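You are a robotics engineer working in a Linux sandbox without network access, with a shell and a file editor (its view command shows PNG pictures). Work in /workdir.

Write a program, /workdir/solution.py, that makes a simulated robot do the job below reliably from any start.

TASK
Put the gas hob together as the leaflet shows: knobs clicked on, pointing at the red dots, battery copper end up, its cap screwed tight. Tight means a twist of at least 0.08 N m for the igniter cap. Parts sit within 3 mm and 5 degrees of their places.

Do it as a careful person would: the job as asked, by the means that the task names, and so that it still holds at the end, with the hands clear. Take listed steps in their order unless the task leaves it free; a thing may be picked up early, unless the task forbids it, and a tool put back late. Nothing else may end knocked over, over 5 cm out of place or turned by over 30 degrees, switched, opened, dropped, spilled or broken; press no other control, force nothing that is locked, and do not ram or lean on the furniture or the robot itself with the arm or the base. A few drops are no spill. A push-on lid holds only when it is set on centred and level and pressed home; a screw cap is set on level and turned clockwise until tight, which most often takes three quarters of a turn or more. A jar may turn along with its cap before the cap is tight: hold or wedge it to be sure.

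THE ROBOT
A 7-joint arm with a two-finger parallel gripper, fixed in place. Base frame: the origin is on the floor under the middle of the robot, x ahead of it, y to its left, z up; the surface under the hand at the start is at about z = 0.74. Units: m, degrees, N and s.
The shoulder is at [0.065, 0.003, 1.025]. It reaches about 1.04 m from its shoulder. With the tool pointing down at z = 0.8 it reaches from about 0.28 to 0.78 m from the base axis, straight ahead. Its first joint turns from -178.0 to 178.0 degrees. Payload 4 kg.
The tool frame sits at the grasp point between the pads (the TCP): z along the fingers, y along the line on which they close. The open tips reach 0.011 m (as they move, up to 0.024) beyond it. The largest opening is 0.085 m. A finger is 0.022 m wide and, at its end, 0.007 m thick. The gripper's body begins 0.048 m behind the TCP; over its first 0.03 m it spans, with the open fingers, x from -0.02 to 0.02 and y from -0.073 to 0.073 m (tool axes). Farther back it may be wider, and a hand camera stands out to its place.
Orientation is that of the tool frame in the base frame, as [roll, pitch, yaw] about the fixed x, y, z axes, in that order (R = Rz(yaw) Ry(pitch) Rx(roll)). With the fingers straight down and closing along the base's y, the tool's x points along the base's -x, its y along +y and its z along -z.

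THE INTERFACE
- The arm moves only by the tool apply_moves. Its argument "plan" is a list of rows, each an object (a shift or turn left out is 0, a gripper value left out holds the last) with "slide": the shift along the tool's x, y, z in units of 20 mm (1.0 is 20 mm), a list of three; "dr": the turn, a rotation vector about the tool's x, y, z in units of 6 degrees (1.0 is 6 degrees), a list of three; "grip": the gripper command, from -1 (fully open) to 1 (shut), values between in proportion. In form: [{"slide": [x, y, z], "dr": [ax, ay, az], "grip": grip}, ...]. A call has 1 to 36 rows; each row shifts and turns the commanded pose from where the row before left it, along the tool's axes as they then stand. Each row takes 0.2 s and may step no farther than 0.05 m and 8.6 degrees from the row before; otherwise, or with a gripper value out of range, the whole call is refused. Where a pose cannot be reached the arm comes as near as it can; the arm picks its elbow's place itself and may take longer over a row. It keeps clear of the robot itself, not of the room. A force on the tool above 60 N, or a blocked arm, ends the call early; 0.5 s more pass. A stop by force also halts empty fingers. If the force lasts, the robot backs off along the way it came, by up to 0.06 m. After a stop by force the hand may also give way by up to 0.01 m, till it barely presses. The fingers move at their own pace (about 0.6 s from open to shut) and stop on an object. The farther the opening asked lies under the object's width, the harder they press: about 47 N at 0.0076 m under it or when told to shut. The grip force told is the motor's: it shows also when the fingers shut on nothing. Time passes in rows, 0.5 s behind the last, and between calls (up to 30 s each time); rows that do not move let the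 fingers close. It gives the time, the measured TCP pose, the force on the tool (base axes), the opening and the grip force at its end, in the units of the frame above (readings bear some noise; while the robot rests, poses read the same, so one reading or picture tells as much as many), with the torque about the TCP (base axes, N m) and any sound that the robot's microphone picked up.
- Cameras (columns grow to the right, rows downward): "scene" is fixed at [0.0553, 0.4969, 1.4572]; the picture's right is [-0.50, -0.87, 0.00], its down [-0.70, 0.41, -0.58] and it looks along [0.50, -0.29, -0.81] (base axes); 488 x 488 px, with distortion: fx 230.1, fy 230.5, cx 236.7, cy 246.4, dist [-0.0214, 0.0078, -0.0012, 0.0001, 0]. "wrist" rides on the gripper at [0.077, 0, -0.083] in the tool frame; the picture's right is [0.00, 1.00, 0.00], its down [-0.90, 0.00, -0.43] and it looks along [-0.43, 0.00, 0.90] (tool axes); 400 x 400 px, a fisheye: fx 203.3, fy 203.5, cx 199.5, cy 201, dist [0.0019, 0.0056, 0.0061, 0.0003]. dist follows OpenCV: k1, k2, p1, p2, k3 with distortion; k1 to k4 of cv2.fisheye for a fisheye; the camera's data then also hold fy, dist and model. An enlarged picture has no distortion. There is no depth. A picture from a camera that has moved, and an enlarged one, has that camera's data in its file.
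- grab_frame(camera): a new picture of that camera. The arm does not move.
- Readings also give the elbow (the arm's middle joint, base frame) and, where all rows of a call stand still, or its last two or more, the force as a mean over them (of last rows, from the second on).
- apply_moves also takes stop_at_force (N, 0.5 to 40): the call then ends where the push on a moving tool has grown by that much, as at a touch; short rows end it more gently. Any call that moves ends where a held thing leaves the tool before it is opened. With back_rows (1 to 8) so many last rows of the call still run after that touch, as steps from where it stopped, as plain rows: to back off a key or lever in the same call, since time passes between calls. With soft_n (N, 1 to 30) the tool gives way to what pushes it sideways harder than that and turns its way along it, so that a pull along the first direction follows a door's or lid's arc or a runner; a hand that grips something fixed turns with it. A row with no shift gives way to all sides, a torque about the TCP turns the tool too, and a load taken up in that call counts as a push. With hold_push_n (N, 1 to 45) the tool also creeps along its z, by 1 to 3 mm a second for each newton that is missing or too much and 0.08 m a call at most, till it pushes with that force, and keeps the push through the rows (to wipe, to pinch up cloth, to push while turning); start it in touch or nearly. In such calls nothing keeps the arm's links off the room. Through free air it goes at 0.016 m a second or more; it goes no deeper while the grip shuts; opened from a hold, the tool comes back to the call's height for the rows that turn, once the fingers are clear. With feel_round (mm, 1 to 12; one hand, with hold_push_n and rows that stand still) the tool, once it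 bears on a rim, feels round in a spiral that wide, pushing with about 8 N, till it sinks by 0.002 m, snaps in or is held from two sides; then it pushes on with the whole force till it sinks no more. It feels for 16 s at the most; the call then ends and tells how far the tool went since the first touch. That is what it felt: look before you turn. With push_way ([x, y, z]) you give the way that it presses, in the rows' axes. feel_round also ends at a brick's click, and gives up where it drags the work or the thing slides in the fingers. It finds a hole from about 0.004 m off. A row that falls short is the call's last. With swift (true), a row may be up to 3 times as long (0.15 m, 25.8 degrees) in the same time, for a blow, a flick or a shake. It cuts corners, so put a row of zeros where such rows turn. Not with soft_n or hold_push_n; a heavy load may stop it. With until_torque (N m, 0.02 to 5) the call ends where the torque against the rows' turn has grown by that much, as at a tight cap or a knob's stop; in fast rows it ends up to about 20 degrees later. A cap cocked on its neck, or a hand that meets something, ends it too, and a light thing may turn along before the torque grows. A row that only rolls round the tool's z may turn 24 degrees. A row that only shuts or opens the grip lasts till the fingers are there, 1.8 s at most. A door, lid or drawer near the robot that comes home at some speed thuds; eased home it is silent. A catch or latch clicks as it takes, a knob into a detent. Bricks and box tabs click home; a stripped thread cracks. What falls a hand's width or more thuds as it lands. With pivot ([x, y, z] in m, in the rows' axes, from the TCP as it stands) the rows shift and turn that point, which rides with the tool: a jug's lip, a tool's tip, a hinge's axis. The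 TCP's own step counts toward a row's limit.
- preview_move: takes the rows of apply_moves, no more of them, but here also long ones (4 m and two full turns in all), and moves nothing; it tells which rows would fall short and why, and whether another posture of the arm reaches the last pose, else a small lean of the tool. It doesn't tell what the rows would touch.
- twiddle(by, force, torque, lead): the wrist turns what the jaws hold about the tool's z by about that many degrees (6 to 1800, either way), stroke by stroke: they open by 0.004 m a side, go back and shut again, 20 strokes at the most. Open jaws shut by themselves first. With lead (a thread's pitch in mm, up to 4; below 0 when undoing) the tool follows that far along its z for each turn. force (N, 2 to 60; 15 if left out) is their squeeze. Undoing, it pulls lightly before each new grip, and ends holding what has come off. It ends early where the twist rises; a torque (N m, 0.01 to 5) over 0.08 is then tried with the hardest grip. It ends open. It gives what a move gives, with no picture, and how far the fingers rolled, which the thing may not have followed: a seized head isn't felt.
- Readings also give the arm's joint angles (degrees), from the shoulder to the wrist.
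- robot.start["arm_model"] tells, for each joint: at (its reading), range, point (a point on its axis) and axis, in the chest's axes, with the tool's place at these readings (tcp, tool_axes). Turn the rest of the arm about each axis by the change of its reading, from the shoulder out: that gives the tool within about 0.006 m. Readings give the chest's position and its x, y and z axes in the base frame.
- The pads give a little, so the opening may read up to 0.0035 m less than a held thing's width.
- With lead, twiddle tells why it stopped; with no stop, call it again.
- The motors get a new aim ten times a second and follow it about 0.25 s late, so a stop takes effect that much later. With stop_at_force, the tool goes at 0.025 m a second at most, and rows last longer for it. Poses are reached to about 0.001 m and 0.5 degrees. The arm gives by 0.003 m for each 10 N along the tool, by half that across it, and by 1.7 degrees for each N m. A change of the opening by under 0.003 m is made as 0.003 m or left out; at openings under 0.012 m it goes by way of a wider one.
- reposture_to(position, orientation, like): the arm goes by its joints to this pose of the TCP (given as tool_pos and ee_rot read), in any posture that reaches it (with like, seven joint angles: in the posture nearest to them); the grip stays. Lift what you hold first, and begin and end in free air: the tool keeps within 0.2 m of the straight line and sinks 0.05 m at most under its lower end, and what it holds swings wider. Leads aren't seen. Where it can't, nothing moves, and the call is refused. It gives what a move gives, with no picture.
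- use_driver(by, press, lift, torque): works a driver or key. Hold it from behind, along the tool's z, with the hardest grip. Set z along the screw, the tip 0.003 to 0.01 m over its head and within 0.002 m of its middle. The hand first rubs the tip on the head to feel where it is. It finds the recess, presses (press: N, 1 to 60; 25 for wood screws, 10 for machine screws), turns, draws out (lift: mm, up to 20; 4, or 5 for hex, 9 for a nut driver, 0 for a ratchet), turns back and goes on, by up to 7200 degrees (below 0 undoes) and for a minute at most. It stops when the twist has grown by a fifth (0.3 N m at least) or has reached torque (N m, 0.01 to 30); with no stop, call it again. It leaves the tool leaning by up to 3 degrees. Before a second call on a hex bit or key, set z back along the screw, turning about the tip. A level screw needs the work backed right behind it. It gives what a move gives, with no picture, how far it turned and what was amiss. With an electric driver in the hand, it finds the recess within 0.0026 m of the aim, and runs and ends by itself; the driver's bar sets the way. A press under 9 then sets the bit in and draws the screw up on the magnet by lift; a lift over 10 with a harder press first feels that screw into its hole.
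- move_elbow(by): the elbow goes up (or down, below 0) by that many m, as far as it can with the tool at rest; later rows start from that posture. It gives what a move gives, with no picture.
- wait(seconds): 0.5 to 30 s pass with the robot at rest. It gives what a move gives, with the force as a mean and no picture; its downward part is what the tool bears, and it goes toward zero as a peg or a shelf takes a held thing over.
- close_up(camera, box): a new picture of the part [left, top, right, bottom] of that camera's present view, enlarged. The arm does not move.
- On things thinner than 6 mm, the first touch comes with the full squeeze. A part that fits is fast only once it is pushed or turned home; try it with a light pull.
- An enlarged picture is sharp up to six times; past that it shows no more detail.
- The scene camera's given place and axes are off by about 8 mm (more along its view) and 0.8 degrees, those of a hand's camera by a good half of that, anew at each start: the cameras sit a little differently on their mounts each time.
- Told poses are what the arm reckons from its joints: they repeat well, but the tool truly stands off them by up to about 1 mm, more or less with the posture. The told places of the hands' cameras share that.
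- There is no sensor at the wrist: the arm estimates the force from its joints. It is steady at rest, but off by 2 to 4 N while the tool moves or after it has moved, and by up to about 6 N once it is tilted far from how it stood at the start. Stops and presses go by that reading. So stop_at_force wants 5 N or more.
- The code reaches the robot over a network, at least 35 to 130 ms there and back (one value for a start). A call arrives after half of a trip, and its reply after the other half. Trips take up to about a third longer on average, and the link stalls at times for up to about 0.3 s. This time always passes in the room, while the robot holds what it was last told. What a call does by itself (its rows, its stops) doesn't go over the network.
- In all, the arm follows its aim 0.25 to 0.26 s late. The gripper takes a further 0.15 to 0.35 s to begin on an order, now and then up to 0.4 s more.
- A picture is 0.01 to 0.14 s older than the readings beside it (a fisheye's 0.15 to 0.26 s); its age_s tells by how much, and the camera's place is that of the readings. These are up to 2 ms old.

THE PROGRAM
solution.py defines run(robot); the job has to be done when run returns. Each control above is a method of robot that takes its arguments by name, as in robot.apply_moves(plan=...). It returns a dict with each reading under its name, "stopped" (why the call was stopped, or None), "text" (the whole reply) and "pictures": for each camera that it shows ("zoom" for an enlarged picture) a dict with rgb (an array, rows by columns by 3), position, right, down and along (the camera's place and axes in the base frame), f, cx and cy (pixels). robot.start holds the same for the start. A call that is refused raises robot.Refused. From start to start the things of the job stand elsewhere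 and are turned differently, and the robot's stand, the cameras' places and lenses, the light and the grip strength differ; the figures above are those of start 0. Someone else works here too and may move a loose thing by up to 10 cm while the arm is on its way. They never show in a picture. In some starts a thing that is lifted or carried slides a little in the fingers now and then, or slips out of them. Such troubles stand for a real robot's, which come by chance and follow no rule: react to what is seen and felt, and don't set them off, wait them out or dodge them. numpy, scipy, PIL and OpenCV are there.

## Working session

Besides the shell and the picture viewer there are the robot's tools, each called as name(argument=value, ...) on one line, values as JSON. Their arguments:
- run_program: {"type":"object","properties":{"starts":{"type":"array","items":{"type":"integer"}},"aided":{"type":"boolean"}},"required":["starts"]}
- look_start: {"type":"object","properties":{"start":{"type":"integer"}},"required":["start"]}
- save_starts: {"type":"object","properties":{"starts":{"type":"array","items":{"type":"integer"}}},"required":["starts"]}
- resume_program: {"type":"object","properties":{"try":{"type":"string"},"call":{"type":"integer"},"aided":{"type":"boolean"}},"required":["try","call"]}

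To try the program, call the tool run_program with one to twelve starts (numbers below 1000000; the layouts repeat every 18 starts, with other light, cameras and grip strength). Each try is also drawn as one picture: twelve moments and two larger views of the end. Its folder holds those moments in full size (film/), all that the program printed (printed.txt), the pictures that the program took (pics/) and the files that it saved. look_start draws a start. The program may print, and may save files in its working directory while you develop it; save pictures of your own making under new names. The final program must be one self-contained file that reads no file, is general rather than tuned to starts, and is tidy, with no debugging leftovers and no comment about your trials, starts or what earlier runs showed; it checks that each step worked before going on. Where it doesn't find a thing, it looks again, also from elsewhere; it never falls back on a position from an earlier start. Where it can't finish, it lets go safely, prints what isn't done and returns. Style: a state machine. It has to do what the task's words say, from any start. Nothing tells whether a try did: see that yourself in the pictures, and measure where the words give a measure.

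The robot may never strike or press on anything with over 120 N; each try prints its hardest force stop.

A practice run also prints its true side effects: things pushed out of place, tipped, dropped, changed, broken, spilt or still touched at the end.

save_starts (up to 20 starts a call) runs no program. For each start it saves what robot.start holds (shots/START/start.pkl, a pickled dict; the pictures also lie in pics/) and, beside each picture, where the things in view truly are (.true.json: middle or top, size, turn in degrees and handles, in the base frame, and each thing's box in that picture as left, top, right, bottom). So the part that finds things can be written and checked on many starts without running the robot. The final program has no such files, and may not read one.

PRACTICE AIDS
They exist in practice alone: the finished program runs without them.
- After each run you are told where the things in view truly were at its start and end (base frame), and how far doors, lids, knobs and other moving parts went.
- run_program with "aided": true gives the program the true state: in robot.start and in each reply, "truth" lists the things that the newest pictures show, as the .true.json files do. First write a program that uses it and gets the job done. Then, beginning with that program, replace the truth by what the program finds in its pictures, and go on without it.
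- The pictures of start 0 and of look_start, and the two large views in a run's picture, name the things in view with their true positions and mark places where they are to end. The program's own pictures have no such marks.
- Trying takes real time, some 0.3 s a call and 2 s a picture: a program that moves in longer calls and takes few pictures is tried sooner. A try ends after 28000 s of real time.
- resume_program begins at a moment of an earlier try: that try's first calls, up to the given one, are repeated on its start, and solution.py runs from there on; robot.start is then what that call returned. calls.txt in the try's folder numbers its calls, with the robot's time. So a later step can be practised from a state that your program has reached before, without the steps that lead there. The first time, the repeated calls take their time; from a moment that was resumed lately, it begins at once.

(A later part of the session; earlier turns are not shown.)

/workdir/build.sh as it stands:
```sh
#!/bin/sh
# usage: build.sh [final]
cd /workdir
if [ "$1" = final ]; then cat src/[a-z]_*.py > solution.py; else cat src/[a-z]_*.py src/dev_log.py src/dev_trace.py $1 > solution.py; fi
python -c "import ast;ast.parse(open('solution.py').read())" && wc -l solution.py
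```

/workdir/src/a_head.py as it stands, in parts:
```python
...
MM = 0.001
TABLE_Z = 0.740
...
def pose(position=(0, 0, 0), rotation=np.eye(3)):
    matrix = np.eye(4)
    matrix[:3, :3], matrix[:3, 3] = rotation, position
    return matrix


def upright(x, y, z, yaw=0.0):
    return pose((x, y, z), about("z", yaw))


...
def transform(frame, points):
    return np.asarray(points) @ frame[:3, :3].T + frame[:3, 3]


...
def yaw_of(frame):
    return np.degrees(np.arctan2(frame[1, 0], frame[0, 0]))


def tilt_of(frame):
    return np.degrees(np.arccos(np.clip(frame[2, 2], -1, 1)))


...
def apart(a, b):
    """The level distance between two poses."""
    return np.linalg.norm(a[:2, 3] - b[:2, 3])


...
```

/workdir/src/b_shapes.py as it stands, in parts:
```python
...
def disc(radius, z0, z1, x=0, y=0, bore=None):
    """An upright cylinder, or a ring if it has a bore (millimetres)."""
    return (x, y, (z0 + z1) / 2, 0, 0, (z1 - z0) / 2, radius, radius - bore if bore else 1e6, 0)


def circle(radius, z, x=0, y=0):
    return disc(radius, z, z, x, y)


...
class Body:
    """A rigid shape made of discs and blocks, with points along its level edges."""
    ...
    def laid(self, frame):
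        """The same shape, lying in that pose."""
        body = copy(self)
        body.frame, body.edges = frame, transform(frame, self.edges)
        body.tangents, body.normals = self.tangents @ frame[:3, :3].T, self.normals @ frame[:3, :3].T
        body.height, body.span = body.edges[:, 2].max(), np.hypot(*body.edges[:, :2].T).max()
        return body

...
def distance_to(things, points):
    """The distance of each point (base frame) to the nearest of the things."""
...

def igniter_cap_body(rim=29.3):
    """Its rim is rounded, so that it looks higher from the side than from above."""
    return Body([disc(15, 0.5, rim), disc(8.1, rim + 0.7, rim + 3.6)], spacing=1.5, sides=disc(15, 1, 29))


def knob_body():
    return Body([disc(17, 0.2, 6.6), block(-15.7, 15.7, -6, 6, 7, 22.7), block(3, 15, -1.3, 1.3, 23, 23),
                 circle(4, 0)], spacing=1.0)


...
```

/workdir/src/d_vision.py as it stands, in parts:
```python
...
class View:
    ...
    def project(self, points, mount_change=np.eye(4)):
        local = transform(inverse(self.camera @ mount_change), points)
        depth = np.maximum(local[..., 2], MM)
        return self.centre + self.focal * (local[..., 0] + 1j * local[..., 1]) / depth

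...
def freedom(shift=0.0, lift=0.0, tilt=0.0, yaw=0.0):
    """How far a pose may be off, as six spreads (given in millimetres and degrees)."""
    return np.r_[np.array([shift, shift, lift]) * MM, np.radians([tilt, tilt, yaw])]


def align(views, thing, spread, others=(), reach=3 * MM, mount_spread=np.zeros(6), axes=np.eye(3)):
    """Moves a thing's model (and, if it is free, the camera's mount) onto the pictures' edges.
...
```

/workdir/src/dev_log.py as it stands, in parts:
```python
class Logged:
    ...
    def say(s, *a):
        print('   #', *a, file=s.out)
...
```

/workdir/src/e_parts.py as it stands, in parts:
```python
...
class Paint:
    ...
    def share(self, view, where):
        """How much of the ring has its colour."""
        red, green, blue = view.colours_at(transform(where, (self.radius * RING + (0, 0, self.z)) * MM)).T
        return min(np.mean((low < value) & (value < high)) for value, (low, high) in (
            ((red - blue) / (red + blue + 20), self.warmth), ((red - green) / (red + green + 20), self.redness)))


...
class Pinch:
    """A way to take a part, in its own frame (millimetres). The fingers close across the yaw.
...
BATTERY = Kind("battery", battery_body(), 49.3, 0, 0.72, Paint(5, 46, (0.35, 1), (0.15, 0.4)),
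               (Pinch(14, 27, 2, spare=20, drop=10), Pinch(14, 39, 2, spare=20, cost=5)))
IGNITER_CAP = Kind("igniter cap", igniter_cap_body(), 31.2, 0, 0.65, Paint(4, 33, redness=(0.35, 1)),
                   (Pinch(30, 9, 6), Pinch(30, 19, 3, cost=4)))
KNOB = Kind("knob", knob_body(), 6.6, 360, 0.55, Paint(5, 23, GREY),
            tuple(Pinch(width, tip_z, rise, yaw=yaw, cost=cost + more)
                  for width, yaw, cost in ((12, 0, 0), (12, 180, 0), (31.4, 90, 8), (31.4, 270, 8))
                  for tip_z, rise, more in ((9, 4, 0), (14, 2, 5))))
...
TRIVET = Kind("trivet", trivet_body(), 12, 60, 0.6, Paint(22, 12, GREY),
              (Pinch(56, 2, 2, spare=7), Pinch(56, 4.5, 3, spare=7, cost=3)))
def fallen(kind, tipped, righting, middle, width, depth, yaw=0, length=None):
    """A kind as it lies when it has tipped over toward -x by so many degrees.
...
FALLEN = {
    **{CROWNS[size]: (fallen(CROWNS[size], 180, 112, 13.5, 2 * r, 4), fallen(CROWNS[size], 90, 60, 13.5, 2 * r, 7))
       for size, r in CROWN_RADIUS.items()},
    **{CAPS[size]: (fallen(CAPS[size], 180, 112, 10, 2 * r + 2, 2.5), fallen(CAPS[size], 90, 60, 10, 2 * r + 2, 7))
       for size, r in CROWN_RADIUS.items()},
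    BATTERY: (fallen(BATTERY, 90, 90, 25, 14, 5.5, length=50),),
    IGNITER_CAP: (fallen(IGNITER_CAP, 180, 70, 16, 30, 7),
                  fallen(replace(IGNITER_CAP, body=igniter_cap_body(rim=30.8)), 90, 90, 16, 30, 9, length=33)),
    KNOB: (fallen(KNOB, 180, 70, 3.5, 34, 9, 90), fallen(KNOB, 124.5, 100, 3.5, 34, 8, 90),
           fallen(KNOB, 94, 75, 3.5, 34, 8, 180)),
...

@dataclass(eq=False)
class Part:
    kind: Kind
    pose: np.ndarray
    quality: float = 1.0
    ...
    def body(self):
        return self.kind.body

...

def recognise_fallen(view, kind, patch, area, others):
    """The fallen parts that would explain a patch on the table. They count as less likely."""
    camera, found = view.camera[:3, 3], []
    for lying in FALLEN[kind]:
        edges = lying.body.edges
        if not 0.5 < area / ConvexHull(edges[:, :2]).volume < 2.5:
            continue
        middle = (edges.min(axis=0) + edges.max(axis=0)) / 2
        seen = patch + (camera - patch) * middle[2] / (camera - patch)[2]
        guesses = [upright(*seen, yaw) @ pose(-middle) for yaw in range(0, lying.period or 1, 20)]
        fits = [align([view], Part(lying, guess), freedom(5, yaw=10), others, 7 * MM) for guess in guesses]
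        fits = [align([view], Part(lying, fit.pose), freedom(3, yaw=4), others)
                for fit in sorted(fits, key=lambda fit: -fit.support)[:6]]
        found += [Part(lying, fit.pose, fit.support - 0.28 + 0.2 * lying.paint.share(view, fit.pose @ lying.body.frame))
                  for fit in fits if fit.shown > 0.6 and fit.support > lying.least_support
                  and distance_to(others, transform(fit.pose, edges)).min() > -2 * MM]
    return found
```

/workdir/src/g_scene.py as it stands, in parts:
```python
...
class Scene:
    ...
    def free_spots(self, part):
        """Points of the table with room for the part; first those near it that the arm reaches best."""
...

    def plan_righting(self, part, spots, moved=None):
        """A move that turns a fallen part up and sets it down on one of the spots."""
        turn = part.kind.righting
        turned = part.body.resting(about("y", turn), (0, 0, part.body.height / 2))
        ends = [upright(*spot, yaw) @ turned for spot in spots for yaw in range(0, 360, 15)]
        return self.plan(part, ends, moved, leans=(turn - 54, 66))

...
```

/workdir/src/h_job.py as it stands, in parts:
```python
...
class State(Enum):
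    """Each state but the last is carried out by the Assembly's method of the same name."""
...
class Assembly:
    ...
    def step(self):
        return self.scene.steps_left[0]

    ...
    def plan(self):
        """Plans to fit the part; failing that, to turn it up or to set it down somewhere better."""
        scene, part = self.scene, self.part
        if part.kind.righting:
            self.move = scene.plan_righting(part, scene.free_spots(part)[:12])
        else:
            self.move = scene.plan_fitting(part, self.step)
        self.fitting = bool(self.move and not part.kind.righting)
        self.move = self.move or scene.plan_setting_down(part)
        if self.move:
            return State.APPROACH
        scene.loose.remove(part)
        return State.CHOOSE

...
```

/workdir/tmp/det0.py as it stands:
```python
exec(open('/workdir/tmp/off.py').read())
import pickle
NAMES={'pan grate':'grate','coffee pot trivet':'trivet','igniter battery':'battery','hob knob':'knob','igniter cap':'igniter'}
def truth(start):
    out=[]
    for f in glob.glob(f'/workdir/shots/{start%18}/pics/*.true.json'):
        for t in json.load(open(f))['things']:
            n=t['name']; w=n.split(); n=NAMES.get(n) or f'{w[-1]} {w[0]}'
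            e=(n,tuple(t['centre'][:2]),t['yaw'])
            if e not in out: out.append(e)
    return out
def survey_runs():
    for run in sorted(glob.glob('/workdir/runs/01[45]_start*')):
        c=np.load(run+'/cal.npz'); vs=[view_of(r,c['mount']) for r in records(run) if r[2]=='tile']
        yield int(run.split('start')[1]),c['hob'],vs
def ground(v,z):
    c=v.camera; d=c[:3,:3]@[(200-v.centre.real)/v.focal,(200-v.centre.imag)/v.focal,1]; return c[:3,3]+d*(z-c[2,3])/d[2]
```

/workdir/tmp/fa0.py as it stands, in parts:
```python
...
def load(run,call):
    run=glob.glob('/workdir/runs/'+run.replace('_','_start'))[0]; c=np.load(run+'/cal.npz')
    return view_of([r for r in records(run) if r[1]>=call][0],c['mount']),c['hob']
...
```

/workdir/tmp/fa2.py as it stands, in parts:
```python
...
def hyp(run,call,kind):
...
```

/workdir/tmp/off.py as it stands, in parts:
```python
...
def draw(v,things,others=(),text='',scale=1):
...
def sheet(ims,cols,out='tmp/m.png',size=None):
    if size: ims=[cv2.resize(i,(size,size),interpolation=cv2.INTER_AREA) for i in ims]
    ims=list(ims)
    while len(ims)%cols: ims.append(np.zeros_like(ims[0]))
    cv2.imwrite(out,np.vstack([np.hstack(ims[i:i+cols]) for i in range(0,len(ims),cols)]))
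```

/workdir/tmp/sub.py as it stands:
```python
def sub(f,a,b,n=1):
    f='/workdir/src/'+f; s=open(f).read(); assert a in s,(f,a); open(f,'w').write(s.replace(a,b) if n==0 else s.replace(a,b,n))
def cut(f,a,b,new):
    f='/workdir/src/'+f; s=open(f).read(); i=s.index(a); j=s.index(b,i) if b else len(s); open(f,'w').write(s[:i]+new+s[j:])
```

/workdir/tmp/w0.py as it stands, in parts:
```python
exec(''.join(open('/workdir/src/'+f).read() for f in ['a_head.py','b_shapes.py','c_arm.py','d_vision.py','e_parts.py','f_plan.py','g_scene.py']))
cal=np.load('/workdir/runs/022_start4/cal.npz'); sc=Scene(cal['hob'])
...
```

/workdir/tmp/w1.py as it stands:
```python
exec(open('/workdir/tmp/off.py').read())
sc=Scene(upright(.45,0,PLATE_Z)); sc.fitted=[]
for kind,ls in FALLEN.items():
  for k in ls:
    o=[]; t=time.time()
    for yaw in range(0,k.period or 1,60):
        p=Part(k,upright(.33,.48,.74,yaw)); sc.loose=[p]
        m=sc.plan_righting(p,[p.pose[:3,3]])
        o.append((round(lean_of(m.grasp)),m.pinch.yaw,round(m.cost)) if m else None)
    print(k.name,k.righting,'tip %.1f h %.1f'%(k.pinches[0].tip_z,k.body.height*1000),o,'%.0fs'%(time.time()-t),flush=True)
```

View /workdir/tmp/m.png

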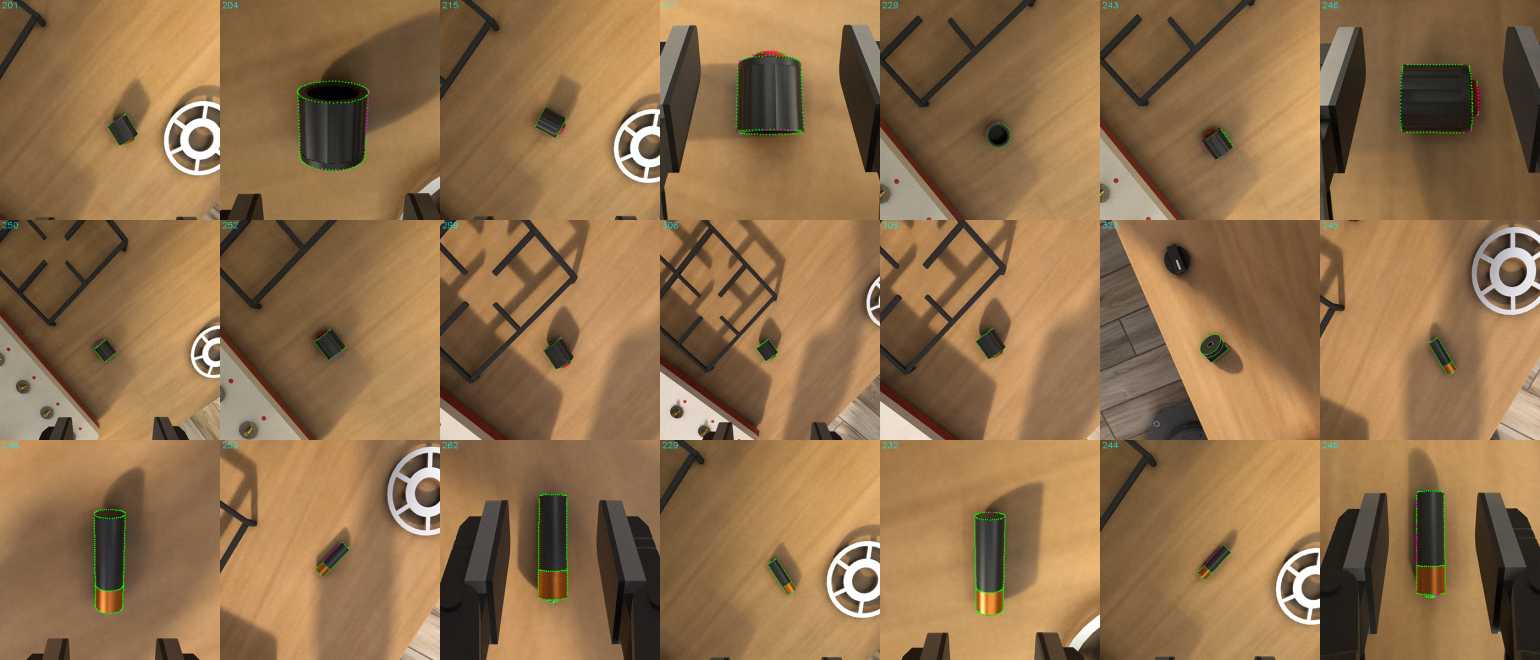

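```bash
cd /workdir && cat > tmp/ed.py <<'E'
exec(open('/workdir/tmp/sub.py').read())
cut('e_parts.py','def recognise_fallen(',None,'''def recognise_fallen(view, kind, patch, area, others):
    """The fallen parts that would explain a patch on the table. They count as less likely."""
    camera, found = view.camera[:3, 3], []
    for lying in FALLEN.get(kind, ()):
        edges = lying.body.edges
        if not 0.5 < area / ConvexHull(edges[:, :2]).volume < 2.5:
            continue
        middle = (edges.min(axis=0) + edges.max(axis=0)) / 2
        seen = patch + (camera - patch) * middle[2] / (camera - patch)[2]
        for reach in (7, 3):
            guesses = [upright(*seen, yaw) @ pose(-middle) for yaw in range(0, lying.period or 1, 15)]
            fits = [align([view], Part(lying, guess), freedom(reach, yaw=10), others, reach * MM)
                    for guess in guesses]
            seen = transform(max(fits, key=lambda fit: fit.support).pose, middle)
        for fit in fits:
            if (fit.shown > 0.6 and fit.support > lying.least_support
                    and distance_to(others, transform(fit.pose, edges)).min() > -2 * MM):
                painted = lying.paint.share(view, fit.pose @ lying.body.frame)
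                found.append(Part(lying, fit.pose, fit.support + 0.2 * painted - 0.28))
    return found
''')
cut('e_parts.py','    KNOB: (fallen(','\n\n\n@dataclass(eq=False)','''    KNOB: (fallen(KNOB, 180, 70, 3.5, 34, 9, 90), fallen(KNOB, 124.5, 80, 3.5, 34, 7, 90),
           fallen(KNOB, 94, 50, 3.5, 34, 7, 180))}''')
cut('g_scene.py','    def plan_righting','        turn = part','''    def plan_righting(self, part, spots=None, moved=None):
        """A move that turns a fallen part up and sets it down on one of the spots, or near by."""
        spots = spots or sorted(self.free_spots(part), key=lambda spot: apart(pose(spot), part.pose))[:12]
''')
sub('h_job.py','scene.plan_righting(part, scene.free_spots(part)[:12])','scene.plan_righting(part)')
E
python tmp/ed.py; python tmp/fa2.py; python tmp/w1.py | tail -6
```

```text
024_1 166 choose [(90, -15, 0.74)]
024_1 168 approach [(90, -16, 0.69)]
024_1 178 choose [(90, -165, 0.7)]
024_1 180 approach [(90, 15, 0.69)]
024_1 190 choose [(70, 0, 0.53)]
024_1 203 choose [(90, 90, 0.44)]
024_1 205 approach [(90, -180, 0.85)]
024_1 209 recover [(90, 0, 0.59)]
024_1 211 choose [(90, 0, 0.56), (90, 90, 0.52)]
023_4 256 choose [(90, -14, 0.69)]
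023_4 262 recover [(90, -14, 0.91)]
023_4 264 choose [(90, -14, 0.89)]
024_4 275 choose [(80, 108, 0.76)]
023_4 206 choose [(90, -31, 0.84)]
023_4 208 approach [(90, -31, 0.91), (90, 149, 0.52)]
023_4 219 choose [(90, -105, 0.74)]
023_4 221 approach [(90, -105, 0.9)]
023_1 191 choose [(90, -15, 0.84), (90, 165, 0.43)]
023_1 193 approach [(90, -15, 0.86), (90, 165, 0.52)]
023_1 204 choose [(90, -89, 0.68)]
023_1 206 approach [(90, -90, 0.85)]
battery 90 tip 1.5 h 14.0 [(38, 0, 13), None, None, None, None, (38, 0, 13)] 1s
igniter cap 70 tip 9.9 h 32.4 [(26, 0, 10)] 0s
igniter cap 90 tip 6.0 h 30.0 [(50, 0, 16), None, None, (50, 0, 16), None, None] 1s
knob 70 tip 10.5 h 23.0 [(38, 0, 12)] 0s
knob 80 tip 8.8 h 31.7 [(50, 0, 16), None, (50, 0, 16), (50, 0, 15), None, None] 1s
knob 50 tip 10.2 h 34.4 [(-2, 0, 1), (-2, 0, 1), (-2, 0, 1), (0, 180, 4), (0, 180, 3), (-2, 0, 3)] 1s
```

```bash
cd /workdir && cat > tmp/ed.py <<'E'
exec(open('/workdir/tmp/sub.py').read())
cut('e_parts.py','        for reach in (7, 3):','        for fit in fits:','''        fits = []
        for reach, shifts in ((7, [0]), (3, [-3, 0, 3])):
            for yaw, shift in product(range(0, lying.period or 1, 15), shifts):
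                guess = upright(*seen, yaw) @ pose((shift * MM, 0, 0) - middle)
                fits.append(align([view], Part(lying, guess), freedom(reach, yaw=10), others, reach * MM))
            seen = transform(max(fits, key=lambda fit: fit.support).pose, middle)
''')
E
python tmp/ed.py; time python tmp/fa2.py; python tmp/fa0.py
```

```text
024_1 166 choose [(90, -16, 0.74), (90, 164, 0.5)]
024_1 168 approach [(90, -16, 0.69), (90, 164, 0.46)]
024_1 178 choose [(90, 15, 0.86), (90, -165, 0.7)]
024_1 180 approach [(90, 15, 0.7), (90, -165, 0.53)]
024_1 190 choose [(70, 0, 0.53)]
024_1 203 choose [(90, 90, 0.44)]
024_1 205 approach [(90, -180, 0.85), (90, 0, 0.6)]
024_1 209 recover [(90, -179, 0.77), (90, 0, 0.59), (90, -89, 0.44)]
024_1 211 choose [(90, 0, 0.56), (90, 90, 0.52), (90, -91, 0.45)]
023_4 256 choose [(90, -14, 0.73), (90, 166, 0.48)]
023_4 262 recover [(90, -14, 0.91), (90, 166, 0.63)]
023_4 264 choose [(90, -14, 0.89), (90, 165, 0.56)]
024_4 275 choose [(80, 107, 0.76)]
023_4 206 choose [(90, -31, 0.84), (90, 149, 0.43)]
023_4 208 approach [(90, -31, 0.92), (90, 149, 0.52)]
023_4 219 choose [(90, -105, 0.81)]
023_4 221 approach [(90, -105, 0.9)]
023_1 191 choose [(90, -15, 0.84), (90, 165, 0.44)]
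023_1 193 approach [(90, -15, 0.86), (90, 165, 0.52)]
023_1 204 choose [(90, -89, 0.68)]
023_1 206 approach [(90, -90, 0.91), (90, 90, 0.45)]
[(72, 'recover'), (154, 'recover')]
018_12 223 5.7s [('knob', 0, 0.405, 0.499, 0.91), ('knob', 70, 0.369, 0.372, 0.91), ('knob', 0, 0.305, 0.402, 0.76)] upright: [0.76, 0.91]
018_12 345 4.1s [('knob', 70, 0.369, 0.372, 0.9)] upright: []
017_6 154 3.4s [('small cap', 112, 0.333, -0.27, 0.8)] upright: [0.68]
018_2 137 3.2s [('small cap', 0, 0.297, -0.221, 0.84)] upright: [0.84]
018_12 71 4.0s [('medium crown', 0, 0.341, 0.612, 0.88), ('small crown', 0, 0.305, 0.536, 0.84), ('knob', 0, 0.405, 0.499, 0.84)] upright: [0.88]
018_0 269 3.8s [('knob', 0, 0.293, 0.505, 0.85)] upright: [0.85]
real	0m20.722s
user	0m20.463s
sys	0m0.456s
```

```bash
cd /workdir && cat > tmp/fa3.py <<'E'
exec(open('/workdir/tmp/fa0.py').read())
k=FALLEN[IGNITER_CAP][1]; ims=[]
for c,P in ((203,(.456,-.302)),(211,(.457,-.302))):
    v,hob=load('024_1',c); fs=[]
    for dx in (-3,0,3):
      for dy in (-3,0,3):
        f=align([v],Part(k,upright(P[0]+dx*MM,P[1]+dy*MM,TABLE_Z,180)),freedom(3,yaw=10)); fs.append(f)
        print(c,np.round(f.pose[:2,3],4),round(yaw_of(f.pose)),round(f.support,2),round(k.paint.share(v,f.pose@k.body.frame),2))
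    f=max(fs,key=lambda f:f.support); q=v.project(f.pose[:3,3])*6; im=draw(v,[Part(k,f.pose)],scale=6); ims.append(im[int(q.imag)-250:int(q.imag)+250,int(q.real)-250:int(q.real)+250])
sheet(ims,2)
E
python tmp/fa3.py
```

```text
203 [ 0.4531 -0.3057] -180 0.43 0.0
203 [ 0.4525 -0.3019] 179 0.44 0.0
203 [ 0.4529 -0.2979] 180 0.35 0.0
203 [ 0.4574 -0.3055] -178 0.48 1.0
203 [ 0.4574 -0.302 ] -180 0.56 1.0
203 [ 0.4571 -0.298 ] -180 0.45 0.94
203 [ 0.4574 -0.3055] -177 0.5 1.0
203 [ 0.4574 -0.302 ] -180 0.57 1.0
203 [ 0.4571 -0.2979] -180 0.46 1.0
211 [ 0.4531 -0.306 ] 180 0.43 0.0
211 [ 0.453  -0.3023] 179 0.44 0.0
211 [ 0.453  -0.2986] -180 0.38 0.0
211 [ 0.4568 -0.306 ] -179 0.62 1.0
211 [ 0.457  -0.3023] 180 0.64 1.0
211 [ 0.4569 -0.2989] 179 0.55 1.0
211 [ 0.4618 -0.3059] -180 0.49 0.0
211 [ 0.4618 -0.3023] -180 0.54 0.0
211 [ 0.4613 -0.2981] -176 0.42 0.0
```

View /workdir/tmp/m.png

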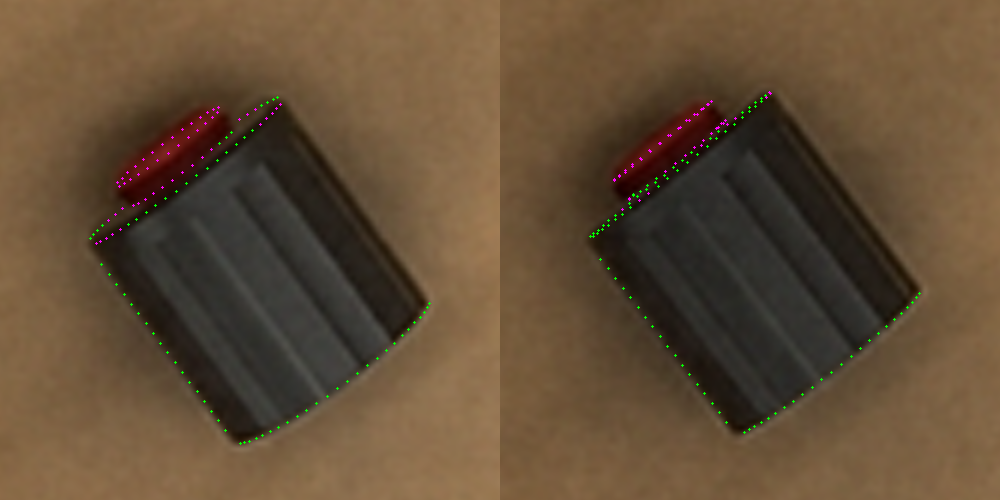

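```bash
cd /workdir && cat > tmp/ig3.py <<'E'
exec(open('/workdir/tmp/fa0.py').read())
C=[('024_1',c,P,y) for c,P,y in ((166,(.407,-.406),-15),(168,(.407,-.406),-15),(178,(.441,-.399),15),(180,(.441,-.399),15),(203,(.457,-.302),180),(205,(.457,-.302),180),(209,(.457,-.302),180),(211,(.457,-.302),180))]+[('023_4',c,(.39,-.39),-15) for c in (256,258,262,264)]
V=[(load(r,c)[0],P,y) for r,c,P,y in C]
for plain in (False,True):
 for rim,bt in ((30.8,34.4),(30.5,35),(30.2,34.5),(30.5,34.6),(30,34)):
  for marks in (0,1):
    pr=[disc(15,0.3,rim),disc(8,rim+.3,bt)]
    b=Body(pr,[disc(15,.3,rim),circle(8,bt)] if marks else None,spacing=1.5,sides=disc(15,1,29),plain=plain)
    k=fallen(replace(IGNITER_CAP,body=b),90,90,16,30,9,length=33)
    s=[max(align([v],Part(k,upright(*P,TABLE_Z,y)@pose((d*MM,0,0))),freedom(3,yaw=10)).support for d in (-3,0,3)) for v,P,y in V]
    print(plain,rim,bt,marks,np.round(s,2),round(np.mean(s),2))
E
python tmp/ig3.py
```

```text
False 30.8 34.4 0 [0.9  0.93 1.   0.95 0.68 0.93 0.8  0.68 0.92 0.92 0.98 0.98] 0.89
False 30.8 34.4 1 [0.9  0.93 0.96 0.95 0.7  0.93 0.76 0.68 0.92 0.92 0.98 0.98] 0.88
False 30.5 35 0 [0.94 0.91 0.99 0.95 0.68 0.98 0.95 0.9  0.91 0.84 0.99 0.97] 0.92
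False 30.5 35 1 [0.94 0.91 1.   0.95 0.72 0.98 0.97 0.92 0.91 0.84 0.99 0.97] 0.93
False 30.2 34.5 0 [0.83 0.89 0.91 0.85 0.67 0.88 0.93 0.88 0.95 0.82 0.99 0.94] 0.88
False 30.2 34.5 1 [0.83 0.89 0.99 0.85 0.74 0.88 0.96 0.81 0.95 0.82 0.99 0.94] 0.89
False 30.5 34.6 0 [0.87 0.91 0.99 0.96 0.67 0.99 0.88 0.8  0.92 0.96 0.99 0.96] 0.91
False 30.5 34.6 1 [0.87 0.91 1.   0.96 0.72 0.99 0.94 0.87 0.92 0.96 0.99 0.96] 0.93
False 30 34 0 [0.78 0.9  0.68 0.76 0.61 0.87 0.78 0.71 0.93 0.8  0.98 0.9 ] 0.81
False 30 34 1 [0.78 0.9  0.71 0.76 0.61 0.87 0.87 0.68 0.93 0.8  0.98 0.9 ] 0.82
True 30.8 34.4 0 [0.87 0.89 0.96 0.95 0.79 0.93 0.8  0.68 0.93 0.92 0.98 0.98] 0.89
True 30.8 34.4 1 [0.87 0.89 0.96 0.95 0.83 0.93 0.76 0.68 0.93 0.92 0.98 0.98] 0.89
True 30.5 35 0 [0.88 0.89 1.   0.92 0.8  0.98 0.95 0.9  0.93 0.84 0.99 0.97] 0.92
True 30.5 35 1 [0.88 0.89 1.   0.92 0.92 0.98 0.97 0.92 0.93 0.84 0.99 0.97] 0.93
True 30.2 34.5 0 [0.89 0.87 0.99 0.91 0.82 0.88 0.93 0.88 0.89 0.82 0.99 0.94] 0.9
True 30.2 34.5 1 [0.89 0.87 0.99 0.91 0.94 0.88 0.96 0.81 0.89 0.82 0.99 0.94] 0.91
True 30.5 34.6 0 [0.87 0.87 1.   0.95 0.81 0.99 0.88 0.8  0.96 0.96 0.99 0.96] 0.92
True 30.5 34.6 1 [0.87 0.87 1.   0.95 0.92 0.99 0.94 0.87 0.96 0.96 0.99 0.96] 0.94
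True 30 34 0 [0.89 0.86 0.71 0.86 0.74 0.87 0.78 0.71 0.87 0.8  0.98 0.9 ] 0.83
True 30 34 1 [0.89 0.86 0.71 0.86 0.76 0.87 0.87 0.68 0.87 0.8  0.98 0.9 ] 0.84
```

```bash
cd /workdir && cat > tmp/ed.py <<'E'
exec(open('/workdir/tmp/sub.py').read())
cut('b_shapes.py','def igniter_cap_body(','def knob_body','''def igniter_cap_body():
    return Body([disc(15, 0.5, 29.3), disc(8.1, 30, 33)], spacing=1.5, sides=disc(15, 1, 29))


def igniter_cap_profile():
    """Its edges are rounded, so that it looks taller from the side than from above."""
    wall = disc(15, 0.3, 30.5)
    return Body([wall, disc(8, 30.8, 34.7)], [wall, circle(8, 34.7)], 1.5, plain=True, sides=disc(15, 1, 29))


''')
sub('e_parts.py','body=igniter_cap_body(rim=30.8)','body=igniter_cap_profile()')
E
python tmp/ed.py; python tmp/fa2.py | head -12
cat > tmp/tumble.py <<'E'

TUMBLE = {9: (70, 0), 10: (112, 90), 11: (90, 0), 12: (80, 90), 13: (116, 0)}
_plan, _let_go = Assembly.plan, Assembly.let_go
def plan(self):
    n = len(self.scene.fitted); k = self.part.kind
    if n in TUMBLE and not k.righting:
        turn, yaw = TUMBLE[n]
        w = {KNOB: 34}.get(k, k.pinches[0].width); z = {BATTERY: 22, IGNITER_CAP: 10, KNOB: 1.5, TRIVET: 4}.get(k, 5)
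        body = k.body.laid(upright(0, 0, 0, yaw)) if yaw else k.body
        old = self.part.pose
        self.part.pose = self.part.pose @ upright(0, 0, 0, -yaw)
        self.part.kind = replace(k, body=body, righting=turn + 0.1, period=180 if k is KNOB else k.period, pinches=(Pinch(w, z, 0, spare=k.pinches[0].spare, leans=range(-30, 67, 4)),))
        self.fake = self.part.kind
        self.tries = getattr(self, 'tries', Counter()); self.tries[n] += 1
        r = _plan(self) if self.tries[n] < 4 else State.CHOOSE
        if r is State.CHOOSE: TUMBLE.pop(n); _LOG.say('NO TUMBLE'); self.part.kind = k; self.part.pose = old; self.scene.loose.append(self.part)
        return r
    return _plan(self)
def let_go(self):
    if self.part.kind is getattr(self, 'fake', None) and tilt_of(self.goal) > 30:
        TUMBLE.pop(len(self.scene.fitted)); self.scene.astray.add(self.step.kind); _LOG.say('TUMBLED')
        r = _let_go(self); self.scene.loose[-1].quality = 5; return r
    return _let_go(self)
Assembly.plan, Assembly.let_go = plan, let_go
E
./build.sh tmp/tumble.py; cat runs/024_start1/calls.txt | sed -n '150,156p'; grep -n "==== igniter" -B3 runs/024_start1/log.txt | head -5 | cut -c1-80
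```

```text
024_1 166 choose [(90, -16, 0.79), (90, 164, 0.59)]
024_1 168 approach [(90, -16, 0.7), (90, 164, 0.59)]
024_1 178 choose [(90, 15, 0.92), (90, -165, 0.7)]
024_1 180 approach [(90, 15, 0.67), (90, -165, 0.52)]
024_1 190 choose [(70, 0, 0.53)]
024_1 203 choose [(90, -180, 0.84), (90, 0, 0.45)]
024_1 205 approach [(90, -180, 0.91), (90, 0, 0.59)]
024_1 209 recover [(90, -180, 0.88), (90, 0, 0.58), (90, -90, 0.43)]
024_1 211 choose [(90, -180, 0.87), (90, 0, 0.53), (90, 90, 0.47)]
023_4 256 choose [(90, -15, 0.79), (90, 166, 0.57)]
023_4 262 recover [(90, -14, 0.91), (90, 166, 0.6)]
023_4 264 choose [(90, -14, 0.88), (90, 166, 0.52)]
1478 solution.py
150 310.2 s apply_moves
151 311.9 s apply_moves
152 312.0 s close_up
153 315.5 s apply_moves
154 315.6 s close_up
155 324.5 s apply_moves
156 324.6 s close_up
275-153 apply plan=13 t315.5 [491.5, -417.5, 1081.1] [179.7, -18.2, -44.1] F [1.
276-154 close_up {'box': [138, 84, 261, 208]}
277-   # choose -> PLAN 0.8s 
278:   # plan -> APPROACH 5.2s ==== igniter cap/70 at [0.575, -0.5, 0.74] fittin
--
```

run_program(starts=[4,1])

```text
start 4: the program ran to its end; ended at 1385 s after 495 calls; force stops 0; side effects: none; picture: runs/025_start4/film.png
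truly, at the start (base frame, m): large burner crown middle [0.223, 0.271, 0.749], turned 92.0 degrees; large burner cap middle [0.366, -0.446, 0.747], turned -94.0 degrees; medium burner crown middle [0.224, 0.386, 0.749], turned 15.0 degrees; medium burner cap middle [0.295, -0.335, 0.747], turned -25.0 degrees; small burner crown middle [0.589, 0.533, 0.749], turned -157.0 degrees; small burner cap middle [0.231, -0.222, 0.747], turned 147.0 degrees; medium burner crown middle [0.372, 0.338, 0.749], turned -106.0 degrees; medium burner cap middle [0.263, -0.436, 0.747], turned 132.0 degrees; pan grate middle [0.572, 0.372, 0.761], turned -88.0 degrees; pan grate middle [0.588, -0.394, 0.761], turned -95.0 degrees; coffee pot trivet middle [0.27, -0.608, 0.746], turned 62.0 degrees; igniter battery middle [0.418, -0.546, 0.765], turned 170.0 degrees; hob knob middle [0.294, 0.515, 0.751], turned 70.0 degrees; hob knob middle [0.342, 0.417, 0.751], turned -128.0 degrees; hob knob middle [0.351, 0.508, 0.751], turned -2.0 degrees; hob knob middle [0.382, 0.635, 0.751], turned -104.0 degrees
truly, at the end (base frame, m): large burner crown middle [0.378, 0.145, 0.821], turned 77.0 degrees; large burner cap middle [0.379, 0.145, 0.832], turned -5.0 degrees; medium burner cap middle [0.523, 0.145, 0.832], turned 50.0 degrees; small burner crown middle [0.377, -0.055, 0.821], turned 143.0 degrees; small burner cap middle [0.378, -0.056, 0.832], turned 147.0 degrees; medium burner crown middle [0.523, 0.145, 0.821], turned -135.0 degrees; medium burner cap middle [0.524, -0.055, 0.832], turned -168.0 degrees; pan grate middle [0.45, 0.145, 0.831], turned -90.0 degrees; pan grate middle [0.45, -0.055, 0.831], turned -90.0 degrees; coffee pot trivet middle [0.377, -0.055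, 0.85], turned 91.0 degrees; hob knob middle [0.511, -0.205, 0.824], turned -90.0 degrees; hob knob middle [0.328, -0.205, 0.824], turned -90.0 degrees; hob knob middle [0.45, -0.205, 0.824], turned -90.0 degrees; hob knob middle [0.389, -0.205, 0.824], turned -90.0 degrees; igniter cap middle [0.572, -0.205, 0.828], turned -177.0 degrees; table gas hob middle [0.461, 0.003, 0.783], turned -90.0 degrees
The hob is put together.

start 1: the program ran to its end; ended at 1370 s after 494 calls; force stops 0; side effects: none; picture: runs/025_start1/film.png
truly, at the start (base frame, m): large burner crown middle [0.284, 0.404, 0.749], turned -46.0 degrees; large burner cap middle [0.418, -0.344, 0.747], turned -88.0 degrees; medium burner crown middle [0.259, 0.519, 0.749], turned -146.0 degrees; medium burner cap middle [0.459, -0.25, 0.747], turned -93.0 degrees; small burner crown middle [0.456, 0.466, 0.749], turned -155.0 degrees; small burner cap middle [0.326, -0.25, 0.747], turned -137.0 degrees; medium burner crown middle [0.43, 0.363, 0.749], turned -50.0 degrees; medium burner cap middle [0.32, -0.34, 0.747], turned 31.0 degrees; pan grate middle [0.698, 0.447, 0.761], turned -99.0 degrees; pan grate middle [0.705, -0.334, 0.761], turned -85.0 degrees; coffee pot trivet middle [0.32, -0.468, 0.746], turned 68.0 degrees; igniter battery middle [0.429, -0.448, 0.765], turned -2.0 degrees; hob knob middle [0.279, 0.599, 0.751], turned -20.0 degrees; hob knob middle [0.474, 0.605, 0.751], turned -103.0 degrees; hob knob middle [0.374, 0.694, 0.751], turned 6.0 degrees; hob knob middle [0.399, 0.585, 0.751], turned 32.0 degrees
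truly, at the end (base frame, m): large burner crown middle [0.427, 0.196, 0.821], turned -111.0 degrees; large burner cap middle [0.427, 0.195, 0.832], turned -13.0 degrees; medium burner crown middle [0.573, -0.004, 0.821], turned 140.0 degrees; medium burner cap middle [0.574, 0.195, 0.832], turned -3.0 degrees; small burner crown middle [0.427, -0.005, 0.821], turned 160.0 degrees; small burner cap middle [0.426, -0.005, 0.832], turned -62.0 degrees; medium burner crown middle [0.573, 0.195, 0.821], turned -95.0 degrees; medium burner cap middle [0.573, -0.005, 0.832], turned 91.0 degrees; pan grate middle [0.698, 0.447, 0.761], turned -99.0 degrees; pan grate middle [0.705, -0.334, 0.761], turned -85.0 degrees; coffee pot trivet middle [0.32, -0.468, 0.746], turned 68.0 degrees; hob knob middle [0.34, 0.472, 0.752], turned 74.0 degrees; hob knob middle [0.561, -0.155, 0.824], turned -90.0 degrees; hob knob middle [0.439, -0.155, 0.824], turned -90.0 degrees; hob knob middle [0.5, -0.155, 0.824], turned -90.0 degrees; igniter cap middle [0.622, -0.155, 0.828], turned 174.0 degrees
Not done: knob, grate, grate, trivet
```

```bash
cd /workdir; for s in 4 1; do echo == $s; grep -n "====\|TUMBLE\|RECOVER\|-> SURVEY\|plan -> CH\|check ->" runs/025_start$s/log.txt | sed -n '/igniter/,$p' | sed 's/# plan -> APPROACH//; s/fitting //; s/pinch //; s/   */ /g' | cut -c1-130 | head -48; done
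```

```text
== 4
279: 4.7s ==== igniter cap/70 at [0.474, -0.584, 0.74] False w30 yaw0 lean 26 cost 7.4
295: # TUMBLED
302: 14.5s ==== igniter cap/90 at [0.357, -0.447, 0.74] False w30 yaw0 lean -2 cost 1.8
324: 5.4s ==== igniter cap/90 at [0.331, -0.48, 0.74] False w30 yaw0 lean 50 cost 16.2
346: 0.2s ==== igniter cap at [0.271, -0.452, 0.74] True w30 yaw0 lean 0 cost 1.1
373: # check -> CHOOSE 0.2s 
377: 2.9s ==== knob/112 at [0.343, 0.417, 0.74] False w34 yaw0 lean -2 cost 6.0
399: 1.3s ==== knob/112 at [0.352, 0.508, 0.74] False w34 yaw0 lean -2 cost 4.9
421: 2.9s ==== knob/112 at [0.36, 0.391, 0.74] False w34 yaw0 lean 66 cost 20.6
450: # TUMBLED
458: 14.7s ==== knob/80 at [0.305, 0.39, 0.74] False w34 yaw0 lean -2 cost 1.7
484: 0.1s ==== knob at [0.294, 0.515, 0.74] True w12 yaw0 lean 0 cost 3.5
509: # check -> CHOOSE 0.2s 
513: 14.1s ==== knob/80 at [0.356, 0.45, 0.74] False w34 yaw0 lean 50 cost 15.4
535: 3.7s ==== knob/90 at [0.241, 0.57, 0.74] False w34 yaw0 lean -2 cost 4.7
557: 6.3s ==== knob/90 at [0.304, 0.424, 0.74] False w34 yaw0 lean 46 cost 16.2
574: # TUMBLED
581: 0.4s ==== knob/50 at [0.237, 0.425, 0.74] False w34 yaw0 lean -2 cost 0.8
603: 0.1s ==== knob at [0.27, 0.509, 0.74] True w12 yaw0 lean 0 cost 5.5
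629: # check -> CHOOSE 0.2s 
633: 6.5s ==== knob/80 at [0.358, 0.386, 0.74] False w34 yaw0 lean 34 cost 14.1
649: # TUMBLED
657: 12.5s ==== knob/80 at [0.284, 0.386, 0.74] False w34 yaw0 lean -2 cost 1.4
679: 0.1s ==== knob at [0.382, 0.635, 0.74] True w12 yaw180 lean 10 cost 7.2
705: # check -> CHOOSE 0.1s 
710: 9.0s ==== knob/80 at [0.327, 0.481, 0.74] False w34 yaw0 lean 50 cost 15.7
732: 1.8s ==== knob/116 at [0.338, 0.455, 0.74] False w34 yaw0 lean -2 cost 5.6
754: 0.7s ==== knob/116 at [0.329, 0.48, 0.74] False w34 yaw0 lean -2 cost 5.5
776: 1.7s ==== knob/116 at [0.33, 0.48, 0.74] False w34 yaw0 lean -2 cost 5.6
798: # NO TUMBLE
802: 0.1s ==== knob at [0.331, 0.479, 0.74] True w12 yaw0 lean 0 cost 4.1
828: # check -> CHOOSE 0.1s 
832: 0.1s ==== grate at [0.573, 0.372, 0.74] True w30 yaw45 lean 0 cost 0.5
854: # check -> CHOOSE 0.1s 
859: 0.1s ==== grate at [0.589, -0.395, 0.74] True w30 yaw135 lean 0 cost 0.6
881: # check -> CHOOSE 0.2s 
885: 0.1s ==== trivet at [0.27, -0.608, 0.74] True w56 yaw0 lean 0 cost 3.6
907: # check -> CHOOSE 0.2s 
== 1
291: 4.4s ==== igniter cap/70 at [0.575, -0.5, 0.74] False w30 yaw0 lean 26 cost 7.4
307: # TUMBLED
314: 16.4s ==== igniter cap/90 at [0.464, -0.403, 0.74] False w30 yaw0 lean -2 cost 1.8
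336: 5.4s ==== igniter cap/90 at [0.439, -0.4, 0.74] False w30 yaw0 lean 50 cost 16.2
358: 0.2s ==== igniter cap at [0.378, -0.368, 0.74] True w30 yaw0 lean 0 cost 1.2
386: # check -> CHOOSE 0.1s 
390: 2.6s ==== knob/112 at [0.399, 0.585, 0.74] False w34 yaw0 lean -2 cost 5.5
412: 2.4s ==== knob/112 at [0.474, 0.604, 0.74] False w34 yaw0 lean -18 cost 9.3
434: 1.8s ==== knob/112 at [0.28, 0.598, 0.74] False w34 yaw0 lean -2 cost 5.2
456: # NO TUMBLE
460: 0.1s ==== knob at [0.38, 0.441, 0.74] True w12 yaw0 lean 0 cost 3.7
485: # check -> CHOOSE 0.2s 
489: 3.6s ==== knob/90 at [0.381, 0.53, 0.74] False w34 yaw0 lean -2 cost 4.7
511: 3.8s ==== knob/90 at [0.289, 0.501, 0.74] False w34 yaw0 lean -2 cost 4.4
533: 6.6s ==== knob/90 at [0.381, 0.44, 0.74] False w34 yaw0 lean 46 cost 15.9
549: # TUMBLED
559: 0.2s ==== knob at [0.289, 0.501, 0.74] True w12 yaw180 lean 0 cost 5.2
584: # check -> CHOOSE 0.2s 
588: 0.4s ==== knob/50 at [0.356, 0.414, 0.74] False w34 yaw0 lean -2 cost 0.8
611: 2.5s ==== knob/80 at [0.309, 0.408, 0.74] False w34 yaw0 lean 34 cost 14.4
627: # TUMBLED
634: 12.0s ==== knob/80 at [0.339, 0.376, 0.74] False w34 yaw0 lean -2 cost 1.6
664: 0.1s ==== knob at [0.374, 0.694, 0.74] True w31.4 yaw90 lean 20 cost 13.3
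690: # check -> CHOOSE 0.1s 
695: 0.3s ==== knob/50 at [0.332, 0.476, 0.74] False w34 yaw0 lean -2 cost 2.2
699: # approach -> RECOVER 0.1s 
705: # choose -> SURVEY 0.0s 
732: # choose -> SURVEY 0.0s 
760: # choose -> SURVEY 0.0s 
790: # choose -> SURVEY 0.0s 
819: # choose -> SURVEY 0.0s 
```

```bash
cd /workdir && sed -n 630,705p runs/025_start1/log.txt | grep "close_up\|held\|approach fit" | cut -c1-100; cat > tmp/fa4.py <<'E'
exec(open('/workdir/tmp/fa2.py').read())
L=open('/workdir/runs/025_start1/log.txt').read().split('\n')
ns=[int(l.split()[0]) for l in L[630:706] if 'close_up' in l]; ims=[]
for c in ns[:5]+ns[-3:]:
    v,o=hyp('025_1',c,KNOB); ims.append(draw(v,o[:1]))
sheet(ims,4,size=400)
E
python tmp/fa4.py
```

```text
347 close_up {'box': [136, 90, 265, 219]}
349 close_up {'box': [141, 121, 260, 240]}
   # approach fit s0.88 v1.00 d [0.2, -0.5, 0.0] r [0.0, 0.0, 0.7]
354 close_up {'box': [118, 112, 284, 278]}
   # held s0.88 v0.99 d [0.9, -0.5, 0.5] r [0.3, -5.1, 0.3]
356 close_up {'box': [116, 104, 287, 274]}
   # held s0.96 v1.00 d [0.6, -0.0, -0.2] r [-0.1, -3.4, 0.2]
358 close_up {'box': [116, 100, 287, 271]}
   # held s0.96 v0.99 d [0.3, -0.0, -0.2] r [-0.1, -1.8, 0.1]
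363 close_up {'box': [138, 72, 261, 195]}
365 close_up {'box': [154, 170, 245, 261]}
   # approach fit s0.98 v1.00 d [0.4, -0.6, 0.0] r [0.0, 0.0, 0.2]
370 close_up {'box': [138, 159, 264, 285]}
   # held s0.99 v0.94 d [0.9, -0.2, -0.7] r [-1.1, -0.1, -0.4]
377 close_up {'box': [142, 158, 261, 277]}
380 close_up {'box': [136, 99, 263, 226]}
382 close_up {'box': [146, 126, 257, 237]}
   # approach fit s0.31 v1.00 d [1.1, -1.0, 0.0] r [0.0, 0.0, -1.1]
386 close_up {'box': [116, 78, 284, 245]}
025_1 347 choose [(80, 32, 0.73)]
025_1 349 approach [(80, 33, 0.81), (70, 8, 0.63)]
025_1 354 aim []
025_1 356 aim []
025_1 358 aim []
025_1 380 choose [(50, 164, 0.59)]
025_1 382 approach [(80, -16, 0.84)]
025_1 386 recover []
```

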